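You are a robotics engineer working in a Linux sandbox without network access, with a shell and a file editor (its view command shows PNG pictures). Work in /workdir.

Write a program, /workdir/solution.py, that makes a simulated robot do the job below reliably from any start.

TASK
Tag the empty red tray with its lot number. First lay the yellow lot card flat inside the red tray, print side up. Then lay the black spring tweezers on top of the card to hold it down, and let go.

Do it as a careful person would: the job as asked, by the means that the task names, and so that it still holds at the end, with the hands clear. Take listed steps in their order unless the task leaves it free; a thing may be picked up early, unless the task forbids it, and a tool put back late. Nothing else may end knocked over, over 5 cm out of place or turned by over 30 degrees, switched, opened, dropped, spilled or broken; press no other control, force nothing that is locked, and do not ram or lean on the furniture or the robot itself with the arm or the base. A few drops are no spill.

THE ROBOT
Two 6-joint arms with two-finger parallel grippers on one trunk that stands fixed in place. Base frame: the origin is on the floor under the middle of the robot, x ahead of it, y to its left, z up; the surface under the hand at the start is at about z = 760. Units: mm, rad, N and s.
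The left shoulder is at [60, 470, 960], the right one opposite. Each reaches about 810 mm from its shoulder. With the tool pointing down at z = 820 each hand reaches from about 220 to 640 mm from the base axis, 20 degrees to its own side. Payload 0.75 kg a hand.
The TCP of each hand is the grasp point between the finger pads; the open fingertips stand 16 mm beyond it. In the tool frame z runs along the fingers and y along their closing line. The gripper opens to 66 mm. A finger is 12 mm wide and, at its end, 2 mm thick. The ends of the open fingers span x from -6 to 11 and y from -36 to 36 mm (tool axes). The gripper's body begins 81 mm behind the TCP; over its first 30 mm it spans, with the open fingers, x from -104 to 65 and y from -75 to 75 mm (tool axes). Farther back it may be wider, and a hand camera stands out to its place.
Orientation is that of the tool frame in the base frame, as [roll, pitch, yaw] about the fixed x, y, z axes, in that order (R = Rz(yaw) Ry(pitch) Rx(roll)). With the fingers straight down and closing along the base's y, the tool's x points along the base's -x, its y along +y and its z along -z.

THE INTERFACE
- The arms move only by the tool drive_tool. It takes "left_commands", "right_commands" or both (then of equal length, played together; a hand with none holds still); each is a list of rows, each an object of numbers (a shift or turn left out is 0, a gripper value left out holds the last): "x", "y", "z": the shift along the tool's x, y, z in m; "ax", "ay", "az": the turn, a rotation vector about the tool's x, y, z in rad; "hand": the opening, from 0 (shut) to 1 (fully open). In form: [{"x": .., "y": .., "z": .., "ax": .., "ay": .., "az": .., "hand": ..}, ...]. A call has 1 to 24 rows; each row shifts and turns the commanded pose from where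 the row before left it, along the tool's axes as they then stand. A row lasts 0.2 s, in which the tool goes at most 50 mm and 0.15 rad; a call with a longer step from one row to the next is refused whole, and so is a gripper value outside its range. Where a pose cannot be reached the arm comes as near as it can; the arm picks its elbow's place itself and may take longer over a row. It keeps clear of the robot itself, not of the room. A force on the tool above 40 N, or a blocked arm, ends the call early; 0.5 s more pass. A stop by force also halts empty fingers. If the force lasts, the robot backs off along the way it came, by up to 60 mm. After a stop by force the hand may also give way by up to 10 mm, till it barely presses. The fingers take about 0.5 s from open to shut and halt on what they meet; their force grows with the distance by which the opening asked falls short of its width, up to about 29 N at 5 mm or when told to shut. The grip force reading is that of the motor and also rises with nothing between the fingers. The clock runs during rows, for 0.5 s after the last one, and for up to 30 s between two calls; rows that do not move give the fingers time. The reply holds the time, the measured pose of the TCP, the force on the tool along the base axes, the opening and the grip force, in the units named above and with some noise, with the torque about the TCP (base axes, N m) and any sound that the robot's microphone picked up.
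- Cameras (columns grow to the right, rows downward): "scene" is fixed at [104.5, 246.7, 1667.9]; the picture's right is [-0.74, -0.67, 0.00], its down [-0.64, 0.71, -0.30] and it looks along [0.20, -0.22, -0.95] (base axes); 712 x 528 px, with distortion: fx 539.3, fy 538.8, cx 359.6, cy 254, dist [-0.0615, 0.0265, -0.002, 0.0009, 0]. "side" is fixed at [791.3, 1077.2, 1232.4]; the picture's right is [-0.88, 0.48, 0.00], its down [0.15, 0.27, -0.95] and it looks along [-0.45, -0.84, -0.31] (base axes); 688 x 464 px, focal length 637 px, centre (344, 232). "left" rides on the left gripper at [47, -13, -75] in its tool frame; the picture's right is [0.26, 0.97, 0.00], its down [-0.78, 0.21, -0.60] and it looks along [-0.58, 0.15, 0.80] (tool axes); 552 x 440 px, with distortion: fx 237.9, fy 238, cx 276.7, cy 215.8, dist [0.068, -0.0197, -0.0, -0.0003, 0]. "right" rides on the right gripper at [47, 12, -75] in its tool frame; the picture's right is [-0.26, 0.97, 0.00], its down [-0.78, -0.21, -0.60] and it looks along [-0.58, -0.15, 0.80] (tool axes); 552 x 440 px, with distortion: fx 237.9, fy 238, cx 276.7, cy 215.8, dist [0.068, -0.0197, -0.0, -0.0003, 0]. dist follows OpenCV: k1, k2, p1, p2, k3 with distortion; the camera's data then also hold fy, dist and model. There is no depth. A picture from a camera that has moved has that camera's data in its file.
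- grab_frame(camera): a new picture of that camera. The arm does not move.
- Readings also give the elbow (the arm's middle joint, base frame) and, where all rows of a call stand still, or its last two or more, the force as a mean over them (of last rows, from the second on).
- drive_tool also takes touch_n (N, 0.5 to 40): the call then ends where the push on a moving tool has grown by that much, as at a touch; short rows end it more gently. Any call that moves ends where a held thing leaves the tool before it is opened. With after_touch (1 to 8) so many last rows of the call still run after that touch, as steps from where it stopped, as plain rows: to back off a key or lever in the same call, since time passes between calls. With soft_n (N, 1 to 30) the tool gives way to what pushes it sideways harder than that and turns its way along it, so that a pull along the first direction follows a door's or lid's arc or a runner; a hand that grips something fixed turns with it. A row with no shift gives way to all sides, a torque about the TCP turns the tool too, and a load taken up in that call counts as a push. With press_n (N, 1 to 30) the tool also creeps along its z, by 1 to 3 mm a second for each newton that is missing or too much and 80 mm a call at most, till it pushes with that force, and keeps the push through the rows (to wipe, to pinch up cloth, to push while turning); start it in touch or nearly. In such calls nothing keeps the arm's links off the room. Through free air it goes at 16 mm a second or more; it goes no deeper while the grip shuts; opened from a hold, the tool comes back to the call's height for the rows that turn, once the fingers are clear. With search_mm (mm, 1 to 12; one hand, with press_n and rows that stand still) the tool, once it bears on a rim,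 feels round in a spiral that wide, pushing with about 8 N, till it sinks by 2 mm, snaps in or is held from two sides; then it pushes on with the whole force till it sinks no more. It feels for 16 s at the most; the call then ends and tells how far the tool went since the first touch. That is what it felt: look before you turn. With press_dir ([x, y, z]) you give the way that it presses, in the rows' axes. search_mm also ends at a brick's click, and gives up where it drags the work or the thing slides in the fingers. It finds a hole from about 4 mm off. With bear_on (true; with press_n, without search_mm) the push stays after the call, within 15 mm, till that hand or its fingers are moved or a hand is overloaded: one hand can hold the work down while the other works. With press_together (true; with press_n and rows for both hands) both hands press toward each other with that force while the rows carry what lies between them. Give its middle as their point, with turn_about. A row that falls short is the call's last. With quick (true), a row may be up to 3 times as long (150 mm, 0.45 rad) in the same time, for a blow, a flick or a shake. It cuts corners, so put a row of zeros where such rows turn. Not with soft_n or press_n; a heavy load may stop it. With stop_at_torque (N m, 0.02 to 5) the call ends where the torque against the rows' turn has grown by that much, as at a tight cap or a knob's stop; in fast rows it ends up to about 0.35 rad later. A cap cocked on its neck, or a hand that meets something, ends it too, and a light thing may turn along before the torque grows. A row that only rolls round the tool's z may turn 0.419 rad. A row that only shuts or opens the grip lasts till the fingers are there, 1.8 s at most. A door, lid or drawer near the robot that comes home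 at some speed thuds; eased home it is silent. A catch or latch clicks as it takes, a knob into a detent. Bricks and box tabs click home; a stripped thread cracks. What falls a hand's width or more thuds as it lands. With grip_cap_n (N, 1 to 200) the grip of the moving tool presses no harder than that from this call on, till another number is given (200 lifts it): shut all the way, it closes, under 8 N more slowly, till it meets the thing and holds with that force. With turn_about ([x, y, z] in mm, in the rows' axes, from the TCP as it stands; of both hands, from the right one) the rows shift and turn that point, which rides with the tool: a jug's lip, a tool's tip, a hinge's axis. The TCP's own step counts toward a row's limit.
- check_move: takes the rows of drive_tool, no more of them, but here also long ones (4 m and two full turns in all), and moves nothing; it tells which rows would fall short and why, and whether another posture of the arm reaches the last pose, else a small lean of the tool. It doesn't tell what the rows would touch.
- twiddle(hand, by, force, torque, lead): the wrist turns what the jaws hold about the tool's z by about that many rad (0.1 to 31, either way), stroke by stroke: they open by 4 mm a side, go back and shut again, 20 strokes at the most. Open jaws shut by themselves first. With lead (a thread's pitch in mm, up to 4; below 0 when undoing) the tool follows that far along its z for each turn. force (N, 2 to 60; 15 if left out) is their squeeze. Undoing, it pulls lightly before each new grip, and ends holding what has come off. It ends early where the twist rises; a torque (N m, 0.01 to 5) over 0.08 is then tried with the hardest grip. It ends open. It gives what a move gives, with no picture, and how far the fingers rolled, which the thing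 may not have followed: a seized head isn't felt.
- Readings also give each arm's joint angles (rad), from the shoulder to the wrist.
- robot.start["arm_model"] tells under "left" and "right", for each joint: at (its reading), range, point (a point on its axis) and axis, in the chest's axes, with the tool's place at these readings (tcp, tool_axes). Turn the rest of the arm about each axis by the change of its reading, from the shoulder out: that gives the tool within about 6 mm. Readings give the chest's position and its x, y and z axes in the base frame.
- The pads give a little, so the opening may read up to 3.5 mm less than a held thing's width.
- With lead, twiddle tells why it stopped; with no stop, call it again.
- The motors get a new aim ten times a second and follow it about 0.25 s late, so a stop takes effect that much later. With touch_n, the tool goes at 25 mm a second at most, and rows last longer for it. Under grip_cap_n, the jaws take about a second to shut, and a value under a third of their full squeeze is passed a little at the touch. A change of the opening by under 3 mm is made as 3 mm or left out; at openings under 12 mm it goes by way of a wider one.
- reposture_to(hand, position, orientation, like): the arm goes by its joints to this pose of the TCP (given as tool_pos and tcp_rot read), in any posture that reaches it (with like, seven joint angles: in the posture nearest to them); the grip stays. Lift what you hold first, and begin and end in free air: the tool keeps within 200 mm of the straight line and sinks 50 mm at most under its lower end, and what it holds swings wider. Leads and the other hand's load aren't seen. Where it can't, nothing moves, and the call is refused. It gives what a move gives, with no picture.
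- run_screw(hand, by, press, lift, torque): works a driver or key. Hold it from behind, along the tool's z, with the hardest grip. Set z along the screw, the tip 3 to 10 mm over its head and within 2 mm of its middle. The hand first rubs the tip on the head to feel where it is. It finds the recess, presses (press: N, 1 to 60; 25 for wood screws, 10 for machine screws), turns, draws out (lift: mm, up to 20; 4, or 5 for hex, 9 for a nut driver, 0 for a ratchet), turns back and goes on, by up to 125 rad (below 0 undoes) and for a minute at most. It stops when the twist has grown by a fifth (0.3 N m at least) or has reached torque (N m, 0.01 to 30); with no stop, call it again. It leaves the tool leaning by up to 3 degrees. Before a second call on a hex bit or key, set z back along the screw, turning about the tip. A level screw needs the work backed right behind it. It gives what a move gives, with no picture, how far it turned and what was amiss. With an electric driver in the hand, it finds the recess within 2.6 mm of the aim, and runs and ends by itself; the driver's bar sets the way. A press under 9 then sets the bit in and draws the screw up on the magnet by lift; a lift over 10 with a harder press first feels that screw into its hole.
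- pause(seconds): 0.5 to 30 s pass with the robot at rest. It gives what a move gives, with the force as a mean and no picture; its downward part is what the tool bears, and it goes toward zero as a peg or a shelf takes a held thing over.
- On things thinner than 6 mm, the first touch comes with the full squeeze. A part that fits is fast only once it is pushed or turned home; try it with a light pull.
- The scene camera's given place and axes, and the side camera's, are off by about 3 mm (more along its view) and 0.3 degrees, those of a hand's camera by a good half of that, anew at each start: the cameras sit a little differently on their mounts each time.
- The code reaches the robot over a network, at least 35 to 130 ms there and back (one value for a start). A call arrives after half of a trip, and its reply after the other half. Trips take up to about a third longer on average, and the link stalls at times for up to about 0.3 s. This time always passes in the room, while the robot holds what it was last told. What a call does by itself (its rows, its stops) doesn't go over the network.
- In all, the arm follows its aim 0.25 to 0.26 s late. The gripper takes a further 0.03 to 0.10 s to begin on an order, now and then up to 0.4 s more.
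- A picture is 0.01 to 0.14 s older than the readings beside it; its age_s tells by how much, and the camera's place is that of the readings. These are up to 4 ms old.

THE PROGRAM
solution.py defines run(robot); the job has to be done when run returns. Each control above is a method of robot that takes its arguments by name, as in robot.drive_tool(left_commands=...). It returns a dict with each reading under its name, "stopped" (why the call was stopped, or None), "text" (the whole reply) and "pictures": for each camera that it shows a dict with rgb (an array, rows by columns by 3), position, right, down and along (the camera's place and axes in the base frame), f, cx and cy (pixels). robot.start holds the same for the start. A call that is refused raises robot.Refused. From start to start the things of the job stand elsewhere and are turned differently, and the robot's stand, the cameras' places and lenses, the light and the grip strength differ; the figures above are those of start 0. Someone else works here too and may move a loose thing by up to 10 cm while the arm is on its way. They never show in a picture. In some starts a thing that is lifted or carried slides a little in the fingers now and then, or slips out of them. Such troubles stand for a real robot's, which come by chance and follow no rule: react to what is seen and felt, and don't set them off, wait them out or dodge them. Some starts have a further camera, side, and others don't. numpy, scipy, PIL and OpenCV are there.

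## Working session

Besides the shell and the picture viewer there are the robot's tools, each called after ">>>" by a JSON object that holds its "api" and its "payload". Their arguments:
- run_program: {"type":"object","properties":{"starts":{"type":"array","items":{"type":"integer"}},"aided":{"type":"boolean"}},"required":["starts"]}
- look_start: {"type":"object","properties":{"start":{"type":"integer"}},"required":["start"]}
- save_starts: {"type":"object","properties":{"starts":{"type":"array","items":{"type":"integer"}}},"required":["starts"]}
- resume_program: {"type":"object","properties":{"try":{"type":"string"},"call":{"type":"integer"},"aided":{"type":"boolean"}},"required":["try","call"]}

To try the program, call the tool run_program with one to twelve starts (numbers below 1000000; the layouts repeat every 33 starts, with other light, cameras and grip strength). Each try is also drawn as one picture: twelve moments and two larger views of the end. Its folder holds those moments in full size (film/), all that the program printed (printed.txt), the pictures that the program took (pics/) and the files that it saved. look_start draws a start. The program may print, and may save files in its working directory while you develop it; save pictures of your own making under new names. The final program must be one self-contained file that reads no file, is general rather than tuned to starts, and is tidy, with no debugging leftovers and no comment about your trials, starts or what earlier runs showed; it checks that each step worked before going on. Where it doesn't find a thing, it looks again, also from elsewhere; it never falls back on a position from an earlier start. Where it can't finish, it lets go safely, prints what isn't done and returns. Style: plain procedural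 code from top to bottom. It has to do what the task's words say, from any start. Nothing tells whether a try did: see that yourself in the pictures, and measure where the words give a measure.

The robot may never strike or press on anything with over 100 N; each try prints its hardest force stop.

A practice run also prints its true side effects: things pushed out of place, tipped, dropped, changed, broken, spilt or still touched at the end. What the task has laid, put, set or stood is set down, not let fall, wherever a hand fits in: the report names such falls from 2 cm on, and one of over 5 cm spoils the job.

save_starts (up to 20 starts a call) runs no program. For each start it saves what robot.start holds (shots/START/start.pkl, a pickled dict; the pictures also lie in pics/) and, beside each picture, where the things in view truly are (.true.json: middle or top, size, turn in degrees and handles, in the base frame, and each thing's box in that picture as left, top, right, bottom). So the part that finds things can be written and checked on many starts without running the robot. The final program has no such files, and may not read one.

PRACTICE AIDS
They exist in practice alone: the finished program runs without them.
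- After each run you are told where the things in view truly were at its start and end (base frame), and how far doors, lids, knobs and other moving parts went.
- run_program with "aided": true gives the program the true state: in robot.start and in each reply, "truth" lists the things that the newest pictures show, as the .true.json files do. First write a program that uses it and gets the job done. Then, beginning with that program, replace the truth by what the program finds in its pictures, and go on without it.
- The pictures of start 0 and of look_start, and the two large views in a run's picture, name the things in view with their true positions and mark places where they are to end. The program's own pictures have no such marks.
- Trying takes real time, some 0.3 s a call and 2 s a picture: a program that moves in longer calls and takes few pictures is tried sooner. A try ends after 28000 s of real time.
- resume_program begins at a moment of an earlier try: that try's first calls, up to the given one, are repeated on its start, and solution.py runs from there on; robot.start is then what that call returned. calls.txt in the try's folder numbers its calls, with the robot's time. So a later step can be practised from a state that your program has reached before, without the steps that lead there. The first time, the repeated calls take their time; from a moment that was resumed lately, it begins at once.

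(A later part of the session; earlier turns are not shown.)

```bash
cd /workdir && ls && wc -l parts/* && cat build.sh final.sh && cat parts/10_head.py parts/20_motion.py
```

```text
base.py
build.sh
colstat.py
dev.py
exp.py
exp2.py
final.sh
hov.py
kin.py
lagl.py
lib.py
lst.py
mkset.py
mkset2.py
mont.py
mov.py
off.py
off2.py
parts
parts_v1
parts_v2
parts_v3
parts_v4
parts_v5
pics
rep.py
res.py
res_left_base.pkl
res_left_half.pkl
res_left_seam.pkl
res_scene_base.pkl
res_scene_half.pkl
res_scene_seam.pkl
room.py
runs
seq.py
set.pkl
set2.pkl
shots
slip.py
solution.py
start0
t1.py
t10.py
t11.py
t12.py
t13.py
t14.py
t2.py
t20.py
t21.py
t22.py
t23.py
t24.py
t25.py
t26.py
t3.py
t4.py
t4b.py
t5.py
t6.py
t7.py
t8.py
t9.py
tilt.py
tl.py
v
v13.txt
vis.py
  117 parts/10_head.py
  226 parts/20_motion.py
  376 parts/30_vision.py
  588 parts/40_job.py
 1307 total
cd /workdir; cat parts/[1-9]0_*.py dev.py > solution.py; python3 -c "import ast;ast.parse(open('solution.py').read())" && python3 -m pyflakes solution.py 2>/dev/null
cd /workdir; cat parts/[1-9]0_*.py | grep -v '#DEV$' > solution.py; python3 -c "import ast;ast.parse(open('solution.py').read())"; wc -l solution.py; grep -n "_truth\|_drop\|_again\|DEV" solution.py; awk 'length>120{print FILENAME": "FNR": "length}' solution.py
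"""Lay the yellow lot card in the red tray, then lay the tweezers on the card.

Lengths are in mm, angles in rad, places in the base frame. A pose is a pair
(position, rotation matrix).
"""
from functools import partial
from itertools import product

import cv2
import numpy as np
from scipy import ndimage, optimize

HANDS = ("left", "right")
UP = np.array([0.0, 0.0, 1.0])
FINGERS_DOWN = np.diag([-1.0, 1.0, -1.0])
FULL_OPENING = 66.0
TIP = 16.0                      # the fingertips stand this far beyond the TCP

BENCH_Z = 760.0
CARD = np.array([127.0, 76.0])
BOX = np.array([215.0, 122.0, 66.0])
TRAY = np.array([210.0, 200.0, 40.0])
TRAY_WALL = 4.0
TWEEZERS_HALF = 61.0            # half their length
BOX_TOP = BENCH_Z + BOX[2]
TRAY_FLOOR = BENCH_Z + TRAY_WALL

JOINTS = [0, 1, 3, 4, 5, 6]     # the readings that belong to real joints
# How far each joint's aim must lead it to move it down (row 0) or up (row 1):
# over a long way, and at the least to start a small correction.
LEAD = np.array([[-3, -27, -11, -5, -5, -4], [3, 13, 8, 5, 3, 4]]) / 1000.0
LEAST_LEAD = np.array([[-1, -24, -6], [1, 10, 2]]) / 1000.0
OFFSET_SPREAD = np.radians([0.7, 0.7, 0.7, 2.2, 1.2, 1.6])     # how far the joints' readings may err
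LEAST_ELBOW = 0.72              # a straighter arm cannot tell forces from friction
LEAST_WRIST = 0.12              # a straighter wrist has to spin to turn the tool
PARKING = {"left": (260.0, 600.0, 1050.0), "right": (260.0, -600.0, 1050.0)}


class Setback(Exception):
    """A step did not work; the job goes on from a fresh look."""


class Unseen(Setback):
    """A hand's picture does not show the card where it should be."""


# ------------------------------------------------------------------ geometry

def turn(vector):
    return cv2.Rodrigues(np.asarray(vector, float).reshape(3, 1))[0]


def turn_vector(rotation):
    return cv2.Rodrigues(np.ascontiguousarray(rotation))[0].ravel()


def about_z(angle):
    return turn([0.0, 0.0, angle])


def heading(vector):
    return float(np.arctan2(vector[1], vector[0]))


def level_dir(angle):
    return np.array([np.cos(angle), np.sin(angle), 0.0])


def wrap(angle, period=2 * np.pi):
    return (angle + period / 2) % period - period / 2


def difference(start, end):
    """Shift and turn, along the base axes, that take one pose to another."""
    return np.r_[end[0] - start[0], turn_vector(end[1] @ start[1].T)]


def displaced(pose, change):
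    return pose[0] + change[:3], turn(change[3:]) @ pose[1]


def moved(pose, change):
    """The pose shifted along and turned about its own axes."""
    return pose[0] + pose[1] @ change[:3], pose[1] @ turn(change[3:6])


def relative(frame, pose):
    return frame[1].T @ (pose[0] - frame[0]), frame[1].T @ pose[1]


def attached(frame, pose):
    return frame[0] + frame[1] @ pose[0], frame[1] @ pose[1]


def raised(pose, height):
    return pose[0] + UP * height, pose[1]


def between(start, end, step, step_turn=0.1):
    change = difference(start, end)
    count = max(1, int(np.ceil(max(np.linalg.norm(change[:3]) / step,
                                   np.linalg.norm(change[3:]) / step_turn))))
    return [displaced(start, change * k / count) for k in range(1, count + 1)]


def from_above(yaw, pitch=0.0, roll=0.0):
    """Fingers down and closing across `yaw`; `pitch` points them ahead along it."""
    return about_z(yaw) @ turn([roll, 0, 0]) @ turn([0, -pitch, 0]) @ FINGERS_DOWN


def from_side(hand, azimuth, slope):
    """Fingers one above the other, pointing along `azimuth` and `slope` downward.

    The hand is rolled so that its camera is on the upper side."""
    side = 1.0 if hand == "left" else -1.0
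    return from_above(azimuth + side * np.pi / 2, roll=side * (slope - np.pi / 2))


# ---------------------------------------------------------------- arm motion

def new_state(robot):
    state = {
        "robot": robot,
        "reading": robot.start,
        "offsets": {hand: np.zeros(6) for hand in HANDS},     # what the joints' readings are off by
        "empty grip": None,     # the left hand's grip force when shut on nothing
        "put back": None,       # how to set down what the left hand holds
        "mistaken": [],         # places where the tweezers seemed to be, but were not
        "failed ways": [],      # grips with which the hand did not get down to the tweezers
        "drags": 0,             # how often the tweezers have been drawn aside
        "laid": False,          # whether the tweezers have been set down on the card
    }
    state["aim"] = {hand: read_pose(state, hand) for hand in HANDS}
    return state


def read_pose(state, hand):
    roll, pitch, yaw = state["reading"][hand + "_tcp_rot"]
    rotation = about_z(yaw) @ turn([0, pitch, 0]) @ turn([roll, 0, 0])
    return np.array(state["reading"][hand + "_tool_pos"], float), rotation


def tool_pose(state, hand):
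    """Where the tool is: its reading, put right by the joints' offsets as far as they are known."""
    change = effect(state, hand, joint_angles(state, hand), state["offsets"][hand])
    return displaced(read_pose(state, hand), change)


def joint_angles(state, hand):
    return np.array(state["reading"][hand + "_joint angles"], float)[JOINTS]


def arm_model(state, hand, key):
    return np.array(state["robot"].start["arm_model"][hand][key], float)


def shoulder(state, hand):
    return arm_model(state, hand, "point")[1] + state["robot"].start["chest position"]


def forward(state, hand, angles):
    """The tool's pose at these joint angles, and its Jacobian."""
    axes = arm_model(state, hand, "axis")[JOINTS]
    points = arm_model(state, hand, "point")[JOINTS]
    changes = angles - arm_model(state, hand, "at")[JOINTS]
    rotation, shift = np.eye(3), np.array(state["robot"].start["chest position"], float)
    for k in range(6):
        own = turn(axes[k] * changes[k])
        pivot = shift + rotation @ points[k]
        axes[k] = rotation @ axes[k]
        rotation = rotation @ own
        shift = pivot - rotation @ points[k]
        points[k] = pivot
    position = shift + rotation @ arm_model(state, hand, "tcp")
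    jacobian = np.vstack([np.cross(axes, position - points).T, axes.T])
    return (position, rotation @ arm_model(state, hand, "tool_axes").T), jacobian


def effect(state, hand, angles, change):
    """How the tool moves when the joints change by so much."""
    return difference(forward(state, hand, angles)[0], forward(state, hand, angles + change)[0])


def inverse(state, hand, pose, angles):
    """Joint angles near `angles` that give the pose; None if it is out of reach."""
    limits = arm_model(state, hand, "range")[JOINTS]
    for _ in range(25):
        reached, jacobian = forward(state, hand, angles)
        error = difference(reached, pose)
        if np.linalg.norm(error[:3]) < 0.02 and np.linalg.norm(error[3:]) < 5e-4:
            return angles
        step = np.linalg.lstsq(jacobian, error, rcond=1e-7)[0]
        step *= min(1.0, 0.4 / (np.abs(step).max() + 1e-9))
        angles = np.clip(angles + step, limits[:, 0] + 0.08, limits[:, 1] - 0.08)
    return None


def route(state, hand, targets, step, step_turn=0.1):
    """Poses on straight lines from the tool through the targets, and the joint angles
    at each of them; the angles are None if one is out of reach."""
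    poses = [tool_pose(state, hand)]
    for target in targets:
        poses += between(poses[-1], target, step, step_turn)
    angles = [joint_angles(state, hand) + state["offsets"][hand]]
    for pose in poses:
        angles.append(inverse(state, hand, pose, angles[-1]))
        if angles[-1] is None:
            return poses, None
    return poses, np.array(angles[1:])


def within_reach(state, hand, targets):
    angles = route(state, hand, targets, 80.0, 0.3)[1]
    return angles is not None and angles[1:, 2].min() > LEAST_ELBOW and angles[1:, 4].min() > LEAST_WRIST


def drive(state, hand, aims, opening=None, **options):
    """Send the tool's aim through these poses. Returns why it stopped early, or None."""
    poses = [state["aim"][hand]]
    for aim in aims:
        poses += between(poses[-1], aim, 48.0, 0.145)
    openings = np.broadcast_to(opening, len(aims))
    rows = []
    for count, (before, after) in enumerate(zip(poses, poses[1:])):
        change = difference(before, after)
        values = np.r_[before[1].T @ change[:3] / 1000.0, before[1].T @ change[3:]]
        rows.append(dict(zip(("x", "y", "z", "ax", "ay", "az"), map(float, values))))
        if opening is not None:
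            rows[-1]["hand"] = float(openings[min(count, len(aims) - 1)] / FULL_OPENING)
    for first in range(0, len(rows), 24):
        try:
            reply = state["robot"].drive_tool(**{hand + "_commands": rows[first:first + 24]}, **options)
        except state["robot"].Refused as refusal:
            raise Setback("a move was refused: %s" % refusal)
        state["reading"] = reply
        if reply["stopped"] or "out of reach" in reply["text"]:
            state["aim"][hand] = read_pose(state, hand)
            print("STOP", reply["stopped"], [k for k in reply if "out of" in k])  #DEV
            return reply["stopped"] or "out of reach"
    state["aim"][hand] = poses[-1]
    return None


def lag(state, hand):
    """How far each joint is behind its aim."""
    jacobian = forward(state, hand, joint_angles(state, hand))[1]
    return np.linalg.lstsq(jacobian, difference(read_pose(state, hand), state["aim"][hand]), rcond=None)[0]


def follow(state, hand, targets, step=25.0, opening=None, **options):
    """Move along straight lines through the targets, with each joint's aim leading it
    by what its friction holds back."""
    poses, angles = route(state, hand, targets, step)
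    if angles is None:
        raise Setback("a pose is out of reach")
    lead = np.clip(lag(state, hand), *LEAD)
    aims = []
    for count, change in enumerate(np.diff(angles, axis=0), 1):
        lead = np.clip(lead + 12 * change, *LEAD)
        for k in (0, 1) if count == 1 else (count,):
            aims.append(displaced(poses[k], effect(state, hand, angles[k], lead - state["offsets"][hand])))
    stopped = drive(state, hand, aims + aims[-1:], opening, **options)
    if stopped:
        raise Setback("the %s arm was stopped: %s" % (hand, stopped))


def correct(state, hand, position, tolerance):
    """Nudge the three big joints until the TCP is at `position`, or comes no nearer."""
    nearest, vain = np.inf, 0
    for _ in range(6):
        missing = position - tool_pose(state, hand)[0]
        distance = np.linalg.norm(missing)
        print("   correct", position, -missing, state["reading"][hand + "_wrist_force"])  #DEV
        vain = vain + 1 if distance > nearest - 0.3 else 0
        nearest = min(nearest, distance)
        if distance < tolerance or distance > 12 or vain == 2:
            return
        jacobian = forward(state, hand, joint_angles(state, hand))[1][:, :3]
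        change = np.linalg.solve(jacobian[:3], missing)
        behind = lag(state, hand)[:3]
        lead = np.where(change > 0, np.maximum(behind, LEAST_LEAD[1]), np.minimum(behind, LEAST_LEAD[0]))
        wanted = np.abs(change) * np.linalg.norm(jacobian[:3], axis=0) > tolerance / 2
        push = np.where(wanted, lead - behind + 0.85 * change, 0.0)
        drive(state, hand, [displaced(state["aim"][hand], jacobian @ push)] * 2)


def settle(state, hand, target, tolerance=2.0, step=20.0, opening=None):
    follow(state, hand, [target], step, opening)
    correct(state, hand, target[0], tolerance)
    if np.linalg.norm(tool_pose(state, hand)[0] - target[0]) > tolerance + 6:
        raise Setback("the %s hand did not get to its place" % hand)


def upward_force(state, hand):
    return state["reading"][hand + "_wrist_force"][2]


def touch_down(state, hand, target):
    """Lower the hand in small steps until it presses lightly on what lies at about `target`.
    Returns how far under the target it is then aimed, and the force that it read in free air."""
    follow(state, hand, [raised(target, 6.0)], 8.0)
    free = min(upward_force(state, hand), 9.0)
    for depth in np.arange(2.0, 21.0, 3.0):
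        if upward_force(state, hand) > 16.0:
            return depth - 3.0, free
        follow(state, hand, [raised(target, -depth)], 4.0)
        print("  touch", depth, tool_pose(state, hand)[0] - target[0], free, state["reading"][hand + "_wrist_force"])  #DEV
        if upward_force(state, hand) > free + 3.5:
            return depth, free
    raise Setback("the %s hand met nothing on its way down" % hand)


def rest_on(state, hand, target):
    """Touch down, then ease off until the fingertips barely press and can slide freely."""
    _, free = touch_down(state, hand, target)
    for _ in range(4):
        if upward_force(state, hand) > free + 2.0:
            drive(state, hand, [raised(state["aim"][hand], 2.5)] * 2)
            print("  ease", tool_pose(state, hand)[0] - target[0], state["reading"][hand + "_wrist_force"])  #DEV


def set_opening(state, hand, opening, **options):
    """Open or shut the fingers; once more if a force cut that short."""
    if drive(state, hand, [state["aim"][hand]] * 2, opening, **options):
        drive(state, hand, [state["aim"][hand]] * 2, opening, **options)


def holding(state):
    """Whether the left hand, shut with its full force, has something between its fingers."""
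    reading = state["reading"]
    return reading["left_gripper_force"] > 1.15 * state["empty grip"] or 0.7 < reading["left_width"] < 15


def park(state, hand):
    """Lift the hand clear and take it out to its side, where it hides nothing."""
    pose = tool_pose(state, hand)
    place = np.array(PARKING[hand])
    if np.linalg.norm(pose[0] - place) < 30:
        return
    inward = (shoulder(state, hand) - pose[0]) * [1, 1, 0]
    height = max(0.0, BENCH_Z + 150 - pose[0][2])
    clear = (pose[0] + UP * height + 0.1 * height * inward / np.linalg.norm(inward), pose[1])
    follow(state, hand, [clear, (place, FINGERS_DOWN)], 42.0)
```

```bash
cd /workdir && cat parts/30_vision.py
```

```text
# ------------------------------------------------------------------ pictures

def look(state, camera):
    """A new picture. A hand's camera is placed by the joints' offsets as far as they are known."""
    view = prepared(state["robot"].grab_frame(camera=camera)["pictures"][camera])
    if camera in HANDS:
        read, pose = read_pose(state, camera), tool_pose(state, camera)
        twist = pose[1] @ read[1].T
        view["place"] = pose[0] + twist @ (view["place"] - read[0])
        view["axes"] = view["axes"] @ twist.T
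        play = forward(state, camera, joint_angles(state, camera))[1] * OFFSET_SPREAD
        play[:3] += np.cross(play[3:].T, view["place"] - pose[0]).T
        view["play"] = play
        for side in (-1, 1):
            view["fingers"] |= within(view, pose, finger_shape(state["reading"][camera + "_width"], side), 3)
        behind_fingers = ndimage.binary_dilation(np.maximum.accumulate(view["fingers"]), iterations=12)
        view["robot"] = view["fingers"] | (view["robot"] & behind_fingers)
    return view


def prepared(picture):
    """A picture with its camera's matrices and its colour masks."""
    rgb = cv2.GaussianBlur(picture["rgb"].astype(np.float32), (0, 0), 0.7)
    red, green, blue = np.moveaxis(rgb, 2, 0)
    value = rgb.max(2)
    saturation = (value - rgb.min(2)) / (value + 6.0)
    yellowness, least = np.minimum(red, green) - blue, 0.27 * value + 4
    bleached = np.clip(0.55 * ndimage.maximum_filter(yellowness, 11), 15, least)      # glare leaves less of it
    view = {
        "place": np.array(picture["position"], float),
        "axes": np.array([picture["right"], picture["down"], picture["along"]], float),
        "matrix": np.array([[picture["f"], 0, picture["cx"]],
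                            [0, picture.get("fy", picture["f"]), picture["cy"]], [0, 0, 1.0]]),
        "dist": np.array(picture.get("dist", np.zeros(5)), float),
        "yellow": ((yellowness > np.where(value > 242, bleached, least)) & (value > 60)
                   & (np.abs(red - green) < 0.28 * value)),
        "red": (red - np.maximum(green, blue) > 0.22 * value + 4) & (np.abs(green - blue) < 0.25 * value),
        "teal": (np.minimum(green, blue) - red > 0.33 * value) & (green > 0.72 * blue),
        "chroma": value - rgb.min(2),
        "value": value,
    }
    view["coloured"] = view["teal"] | view["red"] | view["yellow"]
    view["grey"] = ndimage.binary_opening(~view["coloured"], iterations=2)
    view["robot"] = ndimage.binary_opening((value < 85) & (saturation < 0.3), iterations=2)
    view["fingers"] = np.zeros(value.shape, bool)
    return view


def ideal(view, points):
    """Where points lie in an undistorted picture of focal length 1."""
    local = (np.atleast_2d(points) - view["place"]) @ view["axes"].T
    return local[:, :2] / np.maximum(local[:, 2:], 1.0)


def pixels(view, points):
    x, y = np.clip(ideal(view, points), -2.0, 2.0).T
    k1, k2, p1, p2, _ = view["dist"]
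    square = x * x + y * y
    bounded = np.minimum(square, 2.5)
    gain = 1 + k1 * bounded + k2 * bounded ** 2
    bent = np.c_[x * gain + 2 * p1 * x * y + p2 * (square + 2 * x * x),
                 y * gain + p1 * (square + 2 * y * y) + 2 * p2 * x * y]
    return bent * np.diag(view["matrix"])[:2] + view["matrix"][:2, 2]


def undistorted(view, spots):
    spots = np.asarray(spots, float).reshape(-1, 1, 2)
    return cv2.undistortPoints(spots, view["matrix"], view["dist"]).reshape(-1, 2)


def on_level(view, spots, z):
    """Where the rays through these pixels meet the height z."""
    rays = np.c_[undistorted(view, spots), np.ones(len(spots))] @ view["axes"]
    return view["place"] + rays * ((z - view["place"][2]) / np.minimum(rays[:, 2], -0.02))[:, None]


def sample(view, layer, points, outside=0.0):
    spots = pixels(view, points)
    return ndimage.map_coordinates(layer.astype(np.float32), spots.T[::-1], order=1, cval=outside)


def placed(pose, shape):
    return pose[0] + shape @ pose[1].T


def slab(size, bottom, top, radius=0.0):
    """Corners of a flat block about the origin; `radius` rounds its upright edges."""
    corners = []
    for quarter, signs in enumerate([(1, 1), (-1, 1), (-1, -1), (1, -1)]):
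        for angle in np.linspace(0, np.pi / 2, 4 if radius else 1) + quarter * np.pi / 2:
            corners.append(signs * (size[:2] / 2 - radius) + radius * level_dir(angle)[:2])
    return np.array([[x, y, z] for z in (bottom, top) for x, y in corners])


def tweezers_legs(on_side, lean):
    """The corners of each leg. The origin is on the ground under the middle, x runs to the points;
    `lean` raises the points, or below 0 the other end, as on the tray's rim."""
    widths = [(-61, 7.0), (-59, 8.2), (-47, 8.4), (-15, 10.0), (5, 10.0), (20, 8.6), (37, 5.2), (61, 1.0)]
    lower = np.array([[x, side * width / 2, z] for x, width in widths for side in (-1, 1) for z in (0.0, 1.5)])
    legs = [lower, lower[8:] + np.outer(1.2 + 0.185 * (lower[8:, 0] + 47), UP)]
    if on_side:
        legs = [(leg @ turn([np.pi / 2, 0, 0]).T + [0, 5.7, 5.0]) @ about_z(0.092).T for leg in legs]
    return [leg @ turn([0, lean, 0]) + UP * TWEEZERS_HALF * abs(np.sin(lean)) for leg in legs]


def finger_shape(opening, side):
    """Points on the last 55 mm of a finger, in the tool frame."""
    return np.array([[2.5 + x * (8 + 0.3 * up), side * (opening / 2 + y * (2 + 0.5 * up)), TIP - up]
                     for up in (0, 20, 40, 55) for x in (-1, 1) for y in (0, 1)])


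CARD_SHAPE = slab(CARD, 0.0, 2.0)
BOX_SHAPE = slab(BOX, 0.0, BOX[2])
TRAY_SHAPE = slab(TRAY, 0.0, TRAY[2], 9.0)


def outline(view, mask, hidden):
    """Undistorted points on a mask's outer edge, save those beside what may hide it."""
    fine = cv2.resize(cv2.GaussianBlur(mask.astype(np.float32), (0, 0), 0.8), None, fx=3, fy=3)
    contours = cv2.findContours((fine > 0.5).astype(np.uint8), cv2.RETR_EXTERNAL, cv2.CHAIN_APPROX_NONE)[0]
    if not contours:
        return np.zeros((0, 2))
    spots = (np.vstack([contour[:, 0] for contour in contours])[::3] - 1) / 3.0
    unsure = ndimage.binary_dilation(hidden, iterations=3)
    unsure[:3] = unsure[-3:] = unsure[:, :3] = unsure[:, -3:] = True
    columns, rows = np.clip(np.rint(spots).astype(int), 0, np.array(mask.shape[::-1]) - 1).T
    spots = spots[~unsure[rows, columns]]
    return undistorted(view, spots) if len(spots) else spots


def outside_hull(corners, points):
    """How far points lie outside the convex hull of the corners (below 0: inside)."""
    hull = corners[cv2.convexHull(corners.astype(np.float32), returnPoints=False)[:, 0]]
    edges = np.roll(hull, -1, 0) - hull
    normals = np.c_[edges[:, 1], -edges[:, 0]] / (np.linalg.norm(edges, axis=1)[:, None] + 1e-12)
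    return (points @ normals.T - (hull * normals).sum(1)).max(1)


def fit(view, points, shape, guess, spread, coarse=8.0, play=0.0):
    """Fit a convex shape near `guess` to an outline. `spread` tells how far it may stray along
    and about its own axes, `play` how far the joints that carry the camera may. The outline may
    lie a little inside or outside the true edge, as blur and glare make it.

    Returns the pose, the share of the outline that it explains, and the joints' change."""
    if len(points) < 30:
        return guess, 0.0, np.zeros(6)
    spread = np.r_[spread, 0.15, np.full(6, play)]
    free = np.flatnonzero(spread)

    def misfit(amounts):
        change = amounts * spread
        camera = view
        if play:
            place, axes = displaced((view["place"], view["axes"].T), view["play"] @ change[7:])
            camera = {"place": place, "axes": axes.T}
        corners = ideal(camera, placed(moved(guess, change), shape))
        return outside_hull(corners, points) * view["matrix"][0, 0] - change[6]

    amounts = np.zeros(len(spread))
    for scale in np.repeat(np.r_[np.geomspace(coarse, 0.8, 14), [0.8] * 6], 5 if play else 1):
        errors = misfit(amounts)
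        slopes = np.array([misfit(amounts + 1e-3 * np.eye(len(spread))[k]) - errors for k in free]).T / 1e-3
        weights = 200.0 / len(points) / (1 + (errors / scale) ** 2)
        step = np.linalg.solve(slopes.T @ (slopes * weights[:, None]) + np.eye(len(free)),
                               slopes.T @ (errors * weights) + amounts[free])
        amounts[free] -= step / max(1.0, np.abs(step).max())
    change = amounts * spread
    share = float(np.mean(np.abs(misfit(amounts)) < 1.3))
    return moved(guess, change), share, change[7:] * OFFSET_SPREAD


def patches(mask, least):
    """The connected parts of a mask with at least so many pixels, largest first."""
    labels, _ = ndimage.label(mask)
    sizes = np.bincount(labels.ravel())[1:]
    return [labels == k + 1 for k in np.argsort(-sizes)[:8] if sizes[k] >= least]


def footprint(view, mask, z):
    """Middle, long-axis heading and sides of the rectangle round a mask at height z."""
    points = on_level(view, np.argwhere(mask & ~ndimage.binary_erosion(mask))[:, ::-1], z)
    middle, sides, angle = cv2.minAreaRect(points[:, :2].astype(np.float32))
    return np.r_[middle, z], np.radians(angle + (0 if sides[0] > sides[1] else 90)), sorted(sides)[::-1]


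def within(view, pose, shape, margin):
    """Mask of the picture where a shape would be seen, grown by `margin` pixels."""
    mask = np.zeros(view["value"].shape, np.uint8)
    cv2.fillConvexPoly(mask, cv2.convexHull(np.rint(pixels(view, placed(pose, shape))).astype(np.int32)), 1)
    return cv2.distanceTransform(1 - mask, cv2.DIST_L2, 3) <= margin


def in_work_area(point):
    return 180 < point[0] < 690 and abs(point[1]) < 640


# ------------------------------------------------------------ finding things

def find_tray(view):
    for mask in patches(view["red"], 1500):
        middle, yaw, sides = footprint(view, mask, BENCH_Z + TRAY[2] / 2)
        if not (in_work_area(middle) and 170 < sides[0] < 300 and sides[1] > 110):
            continue
        middle[2] = BENCH_Z
        points = outline(view, mask, view["robot"] | view["yellow"])
        fits = [fit(view, points, TRAY_SHAPE, (middle, about_z(yaw + extra)), [40, 40, 4, 0, 0, 0.5])
                for extra in (0, np.pi / 2)]
        pose, share, _ = max(fits, key=lambda found: found[1])
        if share > 0.6:
            return np.r_[pose[0][:2], BENCH_Z], pose[1]
    return None


def tray_outline(view, tray, margin):
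    """The outline of whatever part of the tray is in sight near a known pose."""
    parts = patches(view["red"] & within(view, tray, TRAY_SHAPE, margin), 1200)
    if not parts:
        return np.zeros((0, 2))
    return outline(view, np.any(parts, 0), view["robot"] | view["yellow"])


def card_mask(view):
    return ndimage.binary_closing(view["yellow"], iterations=4) | view["yellow"]


def find_card(view):
    """The card's pose with its height and tilt free, and its outline; or None."""
    for mask in patches(card_mask(view), 400):
        middle, yaw, sides = footprint(view, mask, BENCH_Z + BOX[2] / 2)
        if not (in_work_area(middle) and 70 < sides[0] < 160 and 35 < sides[1] < 100):
            continue
        points = outline(view, mask, view["robot"])
        pose, share, _ = fit(view, points, CARD_SHAPE, (middle, about_z(yaw)), [30, 30, 40, 0.05, 0.05, 0.4])
        if share > 0.7:
            return pose, points
    return None


def card_outline(view, card, margin, hidden):
    """The outline of whatever part of the card is in sight near a known pose."""
    near = within(view, card, CARD_SHAPE, margin)
    parts = [part for part in patches(card_mask(view), 150) if (part & near).sum() > 0.5 * part.sum()]
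    return outline(view, np.any(parts, 0), hidden) if parts else np.zeros((0, 2))


def box_mask(view):
    return ~(view["teal"] | view["red"] | view["robot"]) & (view["value"] > 45)


def refit_box(view, guess, spread):
    band = within(view, guess, BOX_SHAPE, view["matrix"][0, 0] * 14 / np.linalg.norm(guess[0] - view["place"]))
    mask = ndimage.binary_opening(box_mask(view), iterations=1)
    parts = patches(mask & band, 500)
    if not parts:
        return guess, 0.0
    points = outline(view, parts[0], view["robot"] | view["yellow"] | (mask & ~band))
    return fit(view, points, BOX_SHAPE, guess, spread, 3.0)[:2]


def top_view(view, layer, middle, half, z, grid, outside=0.0):
    """A layer of the picture as seen from above on the level z; rows run along x."""
    xs, ys = (middle[k] + np.arange(-half[k], half[k] + 0.1, grid) for k in range(2))
    points = np.stack(np.broadcast_arrays(xs[:, None], ys[None, :], z), -1)
    return sample(view, layer, points.reshape(-1, 3), outside).reshape(len(xs), len(ys)), points


def turned_grid(reach, grid, yaw):
    offsets = np.arange(-reach, reach + 0.1, grid)
    x, y = offsets[:, None], offsets[None, :]
    return x * np.cos(yaw) + y * np.sin(yaw), y * np.cos(yaw) - x * np.sin(yaw)


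def mean_over(layer, region):
    return cv2.filter2D(layer, -1, region.astype(np.float32) / region.sum(), borderType=cv2.BORDER_REPLICATE)


def find_box(view, card):
    """The box under the card: the block that best fills the pale patch round it."""
    top = BENCH_Z + BOX[2]
    pale, points = top_view(view, box_mask(view), card[0], (240, 240), top, 4.0)
    near = np.linalg.norm(points - card[0], axis=2) < 125
    best = (0.0, None)
    for yaw in np.radians(np.arange(0, 180, 4)):
        along, across = turned_grid(152, 4.0, yaw)
        beyond = np.maximum(np.abs(along) - BOX[0] / 2, np.abs(across) - BOX[1] / 2)
        score = (mean_over(pale, beyond < 0) - 0.7 * mean_over(pale, (beyond > 0) & (beyond < 24))) * near
        spot = np.unravel_index(np.argmax(score), score.shape)
        if score[spot] > best[0]:
            best = (score[spot], (points[spot] - UP * BOX[2], about_z(yaw)))
    if best[0] < 0.4:
        return None
    pose = best[1]
    for _ in range(3):
        pose, share = refit_box(view, pose, [15, 15, 0, 0, 0, 0.15])
    return pose if share > 0.5 else None


def narrow_things(view, near):
    """How much colour narrow things take from the ground about them, and the same with pale ones
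    counting less. The thin grey seam where red and teal blur together is left out."""
    scale = view["matrix"][0, 0] / np.linalg.norm(near - view["place"])
    disc = cv2.getStructuringElement(cv2.MORPH_ELLIPSE, (int(26 * scale) | 1,) * 2)
    chroma, value = (cv2.morphologyEx(cv2.GaussianBlur(view[name], (0, 0), 1.0), cv2.MORPH_CLOSE, disc)
                     for name in ("chroma", "value"))
    loss = (chroma - view["chroma"]) / (chroma + 12)
    red, teal = (ndimage.distance_transform_edt(~ndimage.binary_opening(view[name])) for name in ("red", "teal"))
    broad = cv2.morphologyEx(loss, cv2.MORPH_OPEN, cv2.getStructuringElement(cv2.MORPH_ELLIPSE, (5, 5)))
    loss = np.where(np.maximum(red, teal) < 6 + 2 * scale, np.clip(1.4 * broad - 0.3, 0, 1), loss)
    return loss, loss * np.clip((1 - view["value"] / (value + 1)) / 0.15, 0.55, 1) * ~view["fingers"]


def match_tweezers(view, loss, guess):
    """Shift, turn and lean the tweezers until their legs best match the colour lost about `guess`.
    Tweezers are told by their pose, on_side, lean (up to steepest) and the match's likeness, from 0 to 1."""
    legs = np.vstack(tweezers_legs(guess["on_side"], guess["lean"]))
    band = within(view, guess["pose"], np.vstack([legs + corner for corner in slab(np.array([48, 30]), 0, 0)]), 0)
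    spots = np.argwhere(band & ~view["fingers"])[::1 + band.sum() // 2500]
    if len(spots) < 200:
        return dict(guess, likeness=0.0)
    points, seen = undistorted(view, spots[:, ::-1]), loss[tuple(spots.T)]

    def changed(change):
        pose = moved(guess["pose"], np.array([change[0], change[1], 0, 0, 0, change[2] / 50]))
        lean = np.clip(guess["lean"] + change[3] / 50, -guess["steepest"], guess["steepest"])
        return dict(guess, pose=pose, lean=lean)

    def unlikeness(change):
        tweezers = changed(change)
        outside = [outside_hull(ideal(view, placed(tweezers["pose"], leg)), points)
                   for leg in tweezers_legs(tweezers["on_side"], tweezers["lean"])]
        spread = np.cov(0.5 - 0.5 * np.tanh(np.min(outside, 0) * view["matrix"][0, 0] / 1.3), seen)
        likeness = spread[0, 1] / np.sqrt(spread[0, 0] * max(spread[1, 1], 0.12 * spread[0, 0]) + 1e-5)
        return 0.12 * abs(tweezers["lean"]) - likeness

    simplex = np.vstack([np.zeros(4), np.diag([8.0, 3.0, 2.0, 6.0])])
    best = optimize.minimize(unlikeness, simplex[0], method="Nelder-Mead",
                             options={"initial_simplex": simplex, "xatol": 0.5, "fatol": 0.002})
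    return dict(changed(best.x), likeness=-best.fun)


def supported(tweezers, tray):
    """The same tweezers, taken as level unless they come near the tray's wall, on which they may lean."""
    points = placed(tweezers["pose"], np.outer(np.linspace(-65, 65, 14), [1.0, 0.0, 0.0]))
    from_wall = (np.abs((points - tray[0]) @ tray[1])[:, :2] - TRAY[:2] / 2).max(1)
    return tweezers if np.abs(from_wall).min() < 14 else dict(tweezers, lean=0.0, steepest=0.0)


def find_tweezers(view, middle, half, z, faintest=0.2, steepest=0.6):
    """Whatever looks like the tweezers within `half` of `middle`, the likeliest first."""
    loss, dark = narrow_things(view, np.r_[middle[:2], z])
    bars, points = top_view(view, dark, middle, np.add(half, 50), z + 5, 2.0)
    clutter = bars + top_view(view, view["grey"] & ~view["fingers"], middle, np.add(half, 50), z + 5, 2.0, 0.5)[0]
    scores = []
    for yaw in np.radians(np.arange(0, 180, 6)):
        along, across = turned_grid(50, 2.0, yaw)
        core = [mean_over(bars, (np.abs(along - shift) < 22) & (np.abs(across) < 4)) for shift in (-22, 22)]
        flanks = [mean_over(clutter, (np.abs(along) < 44) & (np.abs(across - shift) < 2)) for shift in (-16, 16)]
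        scores.append(0.5 * np.minimum(*core) + 0.25 * np.add(*core) - 0.35 * np.maximum(*flanks))
    score, yaws = np.max(scores, 0), np.radians(6 * np.argmax(scores, 0))
    score[(np.abs(points[..., :2] - middle[:2]) > half).any(2)] = 0
    found = []
    while len(found) < 4 and score.max() > faintest:
        spot = np.unravel_index(np.argmax(score), score.shape)
        fits = []
        for on_side in (False, True):
            for yaw in yaws[spot] + np.array([0.0, np.pi]):
                pose = np.r_[points[spot][:2], z] + 14 * level_dir(yaw), about_z(yaw)
                guess = {"pose": pose, "on_side": on_side, "lean": 0.0, "steepest": steepest}
                fits.append(match_tweezers(view, loss, match_tweezers(view, loss, guess)))
        found.append(max(fits, key=lambda tweezers: tweezers["likeness"]))
        print("   tweezers?", points[spot], "score %.2f" % score[spot], np.array([f["likeness"] for f in fits]), "lean %.2f" % found[-1]["lean"])  #DEV
        local = (points - points[spot]) @ about_z(yaws[spot])
        score[(np.abs(local[..., :2]) < (80, 25)).all(2)] = 0
    found.sort(key=lambda tweezers: -tweezers["likeness"])
    return [tweezers for tweezers in found if tweezers["likeness"] > 0.5]
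```

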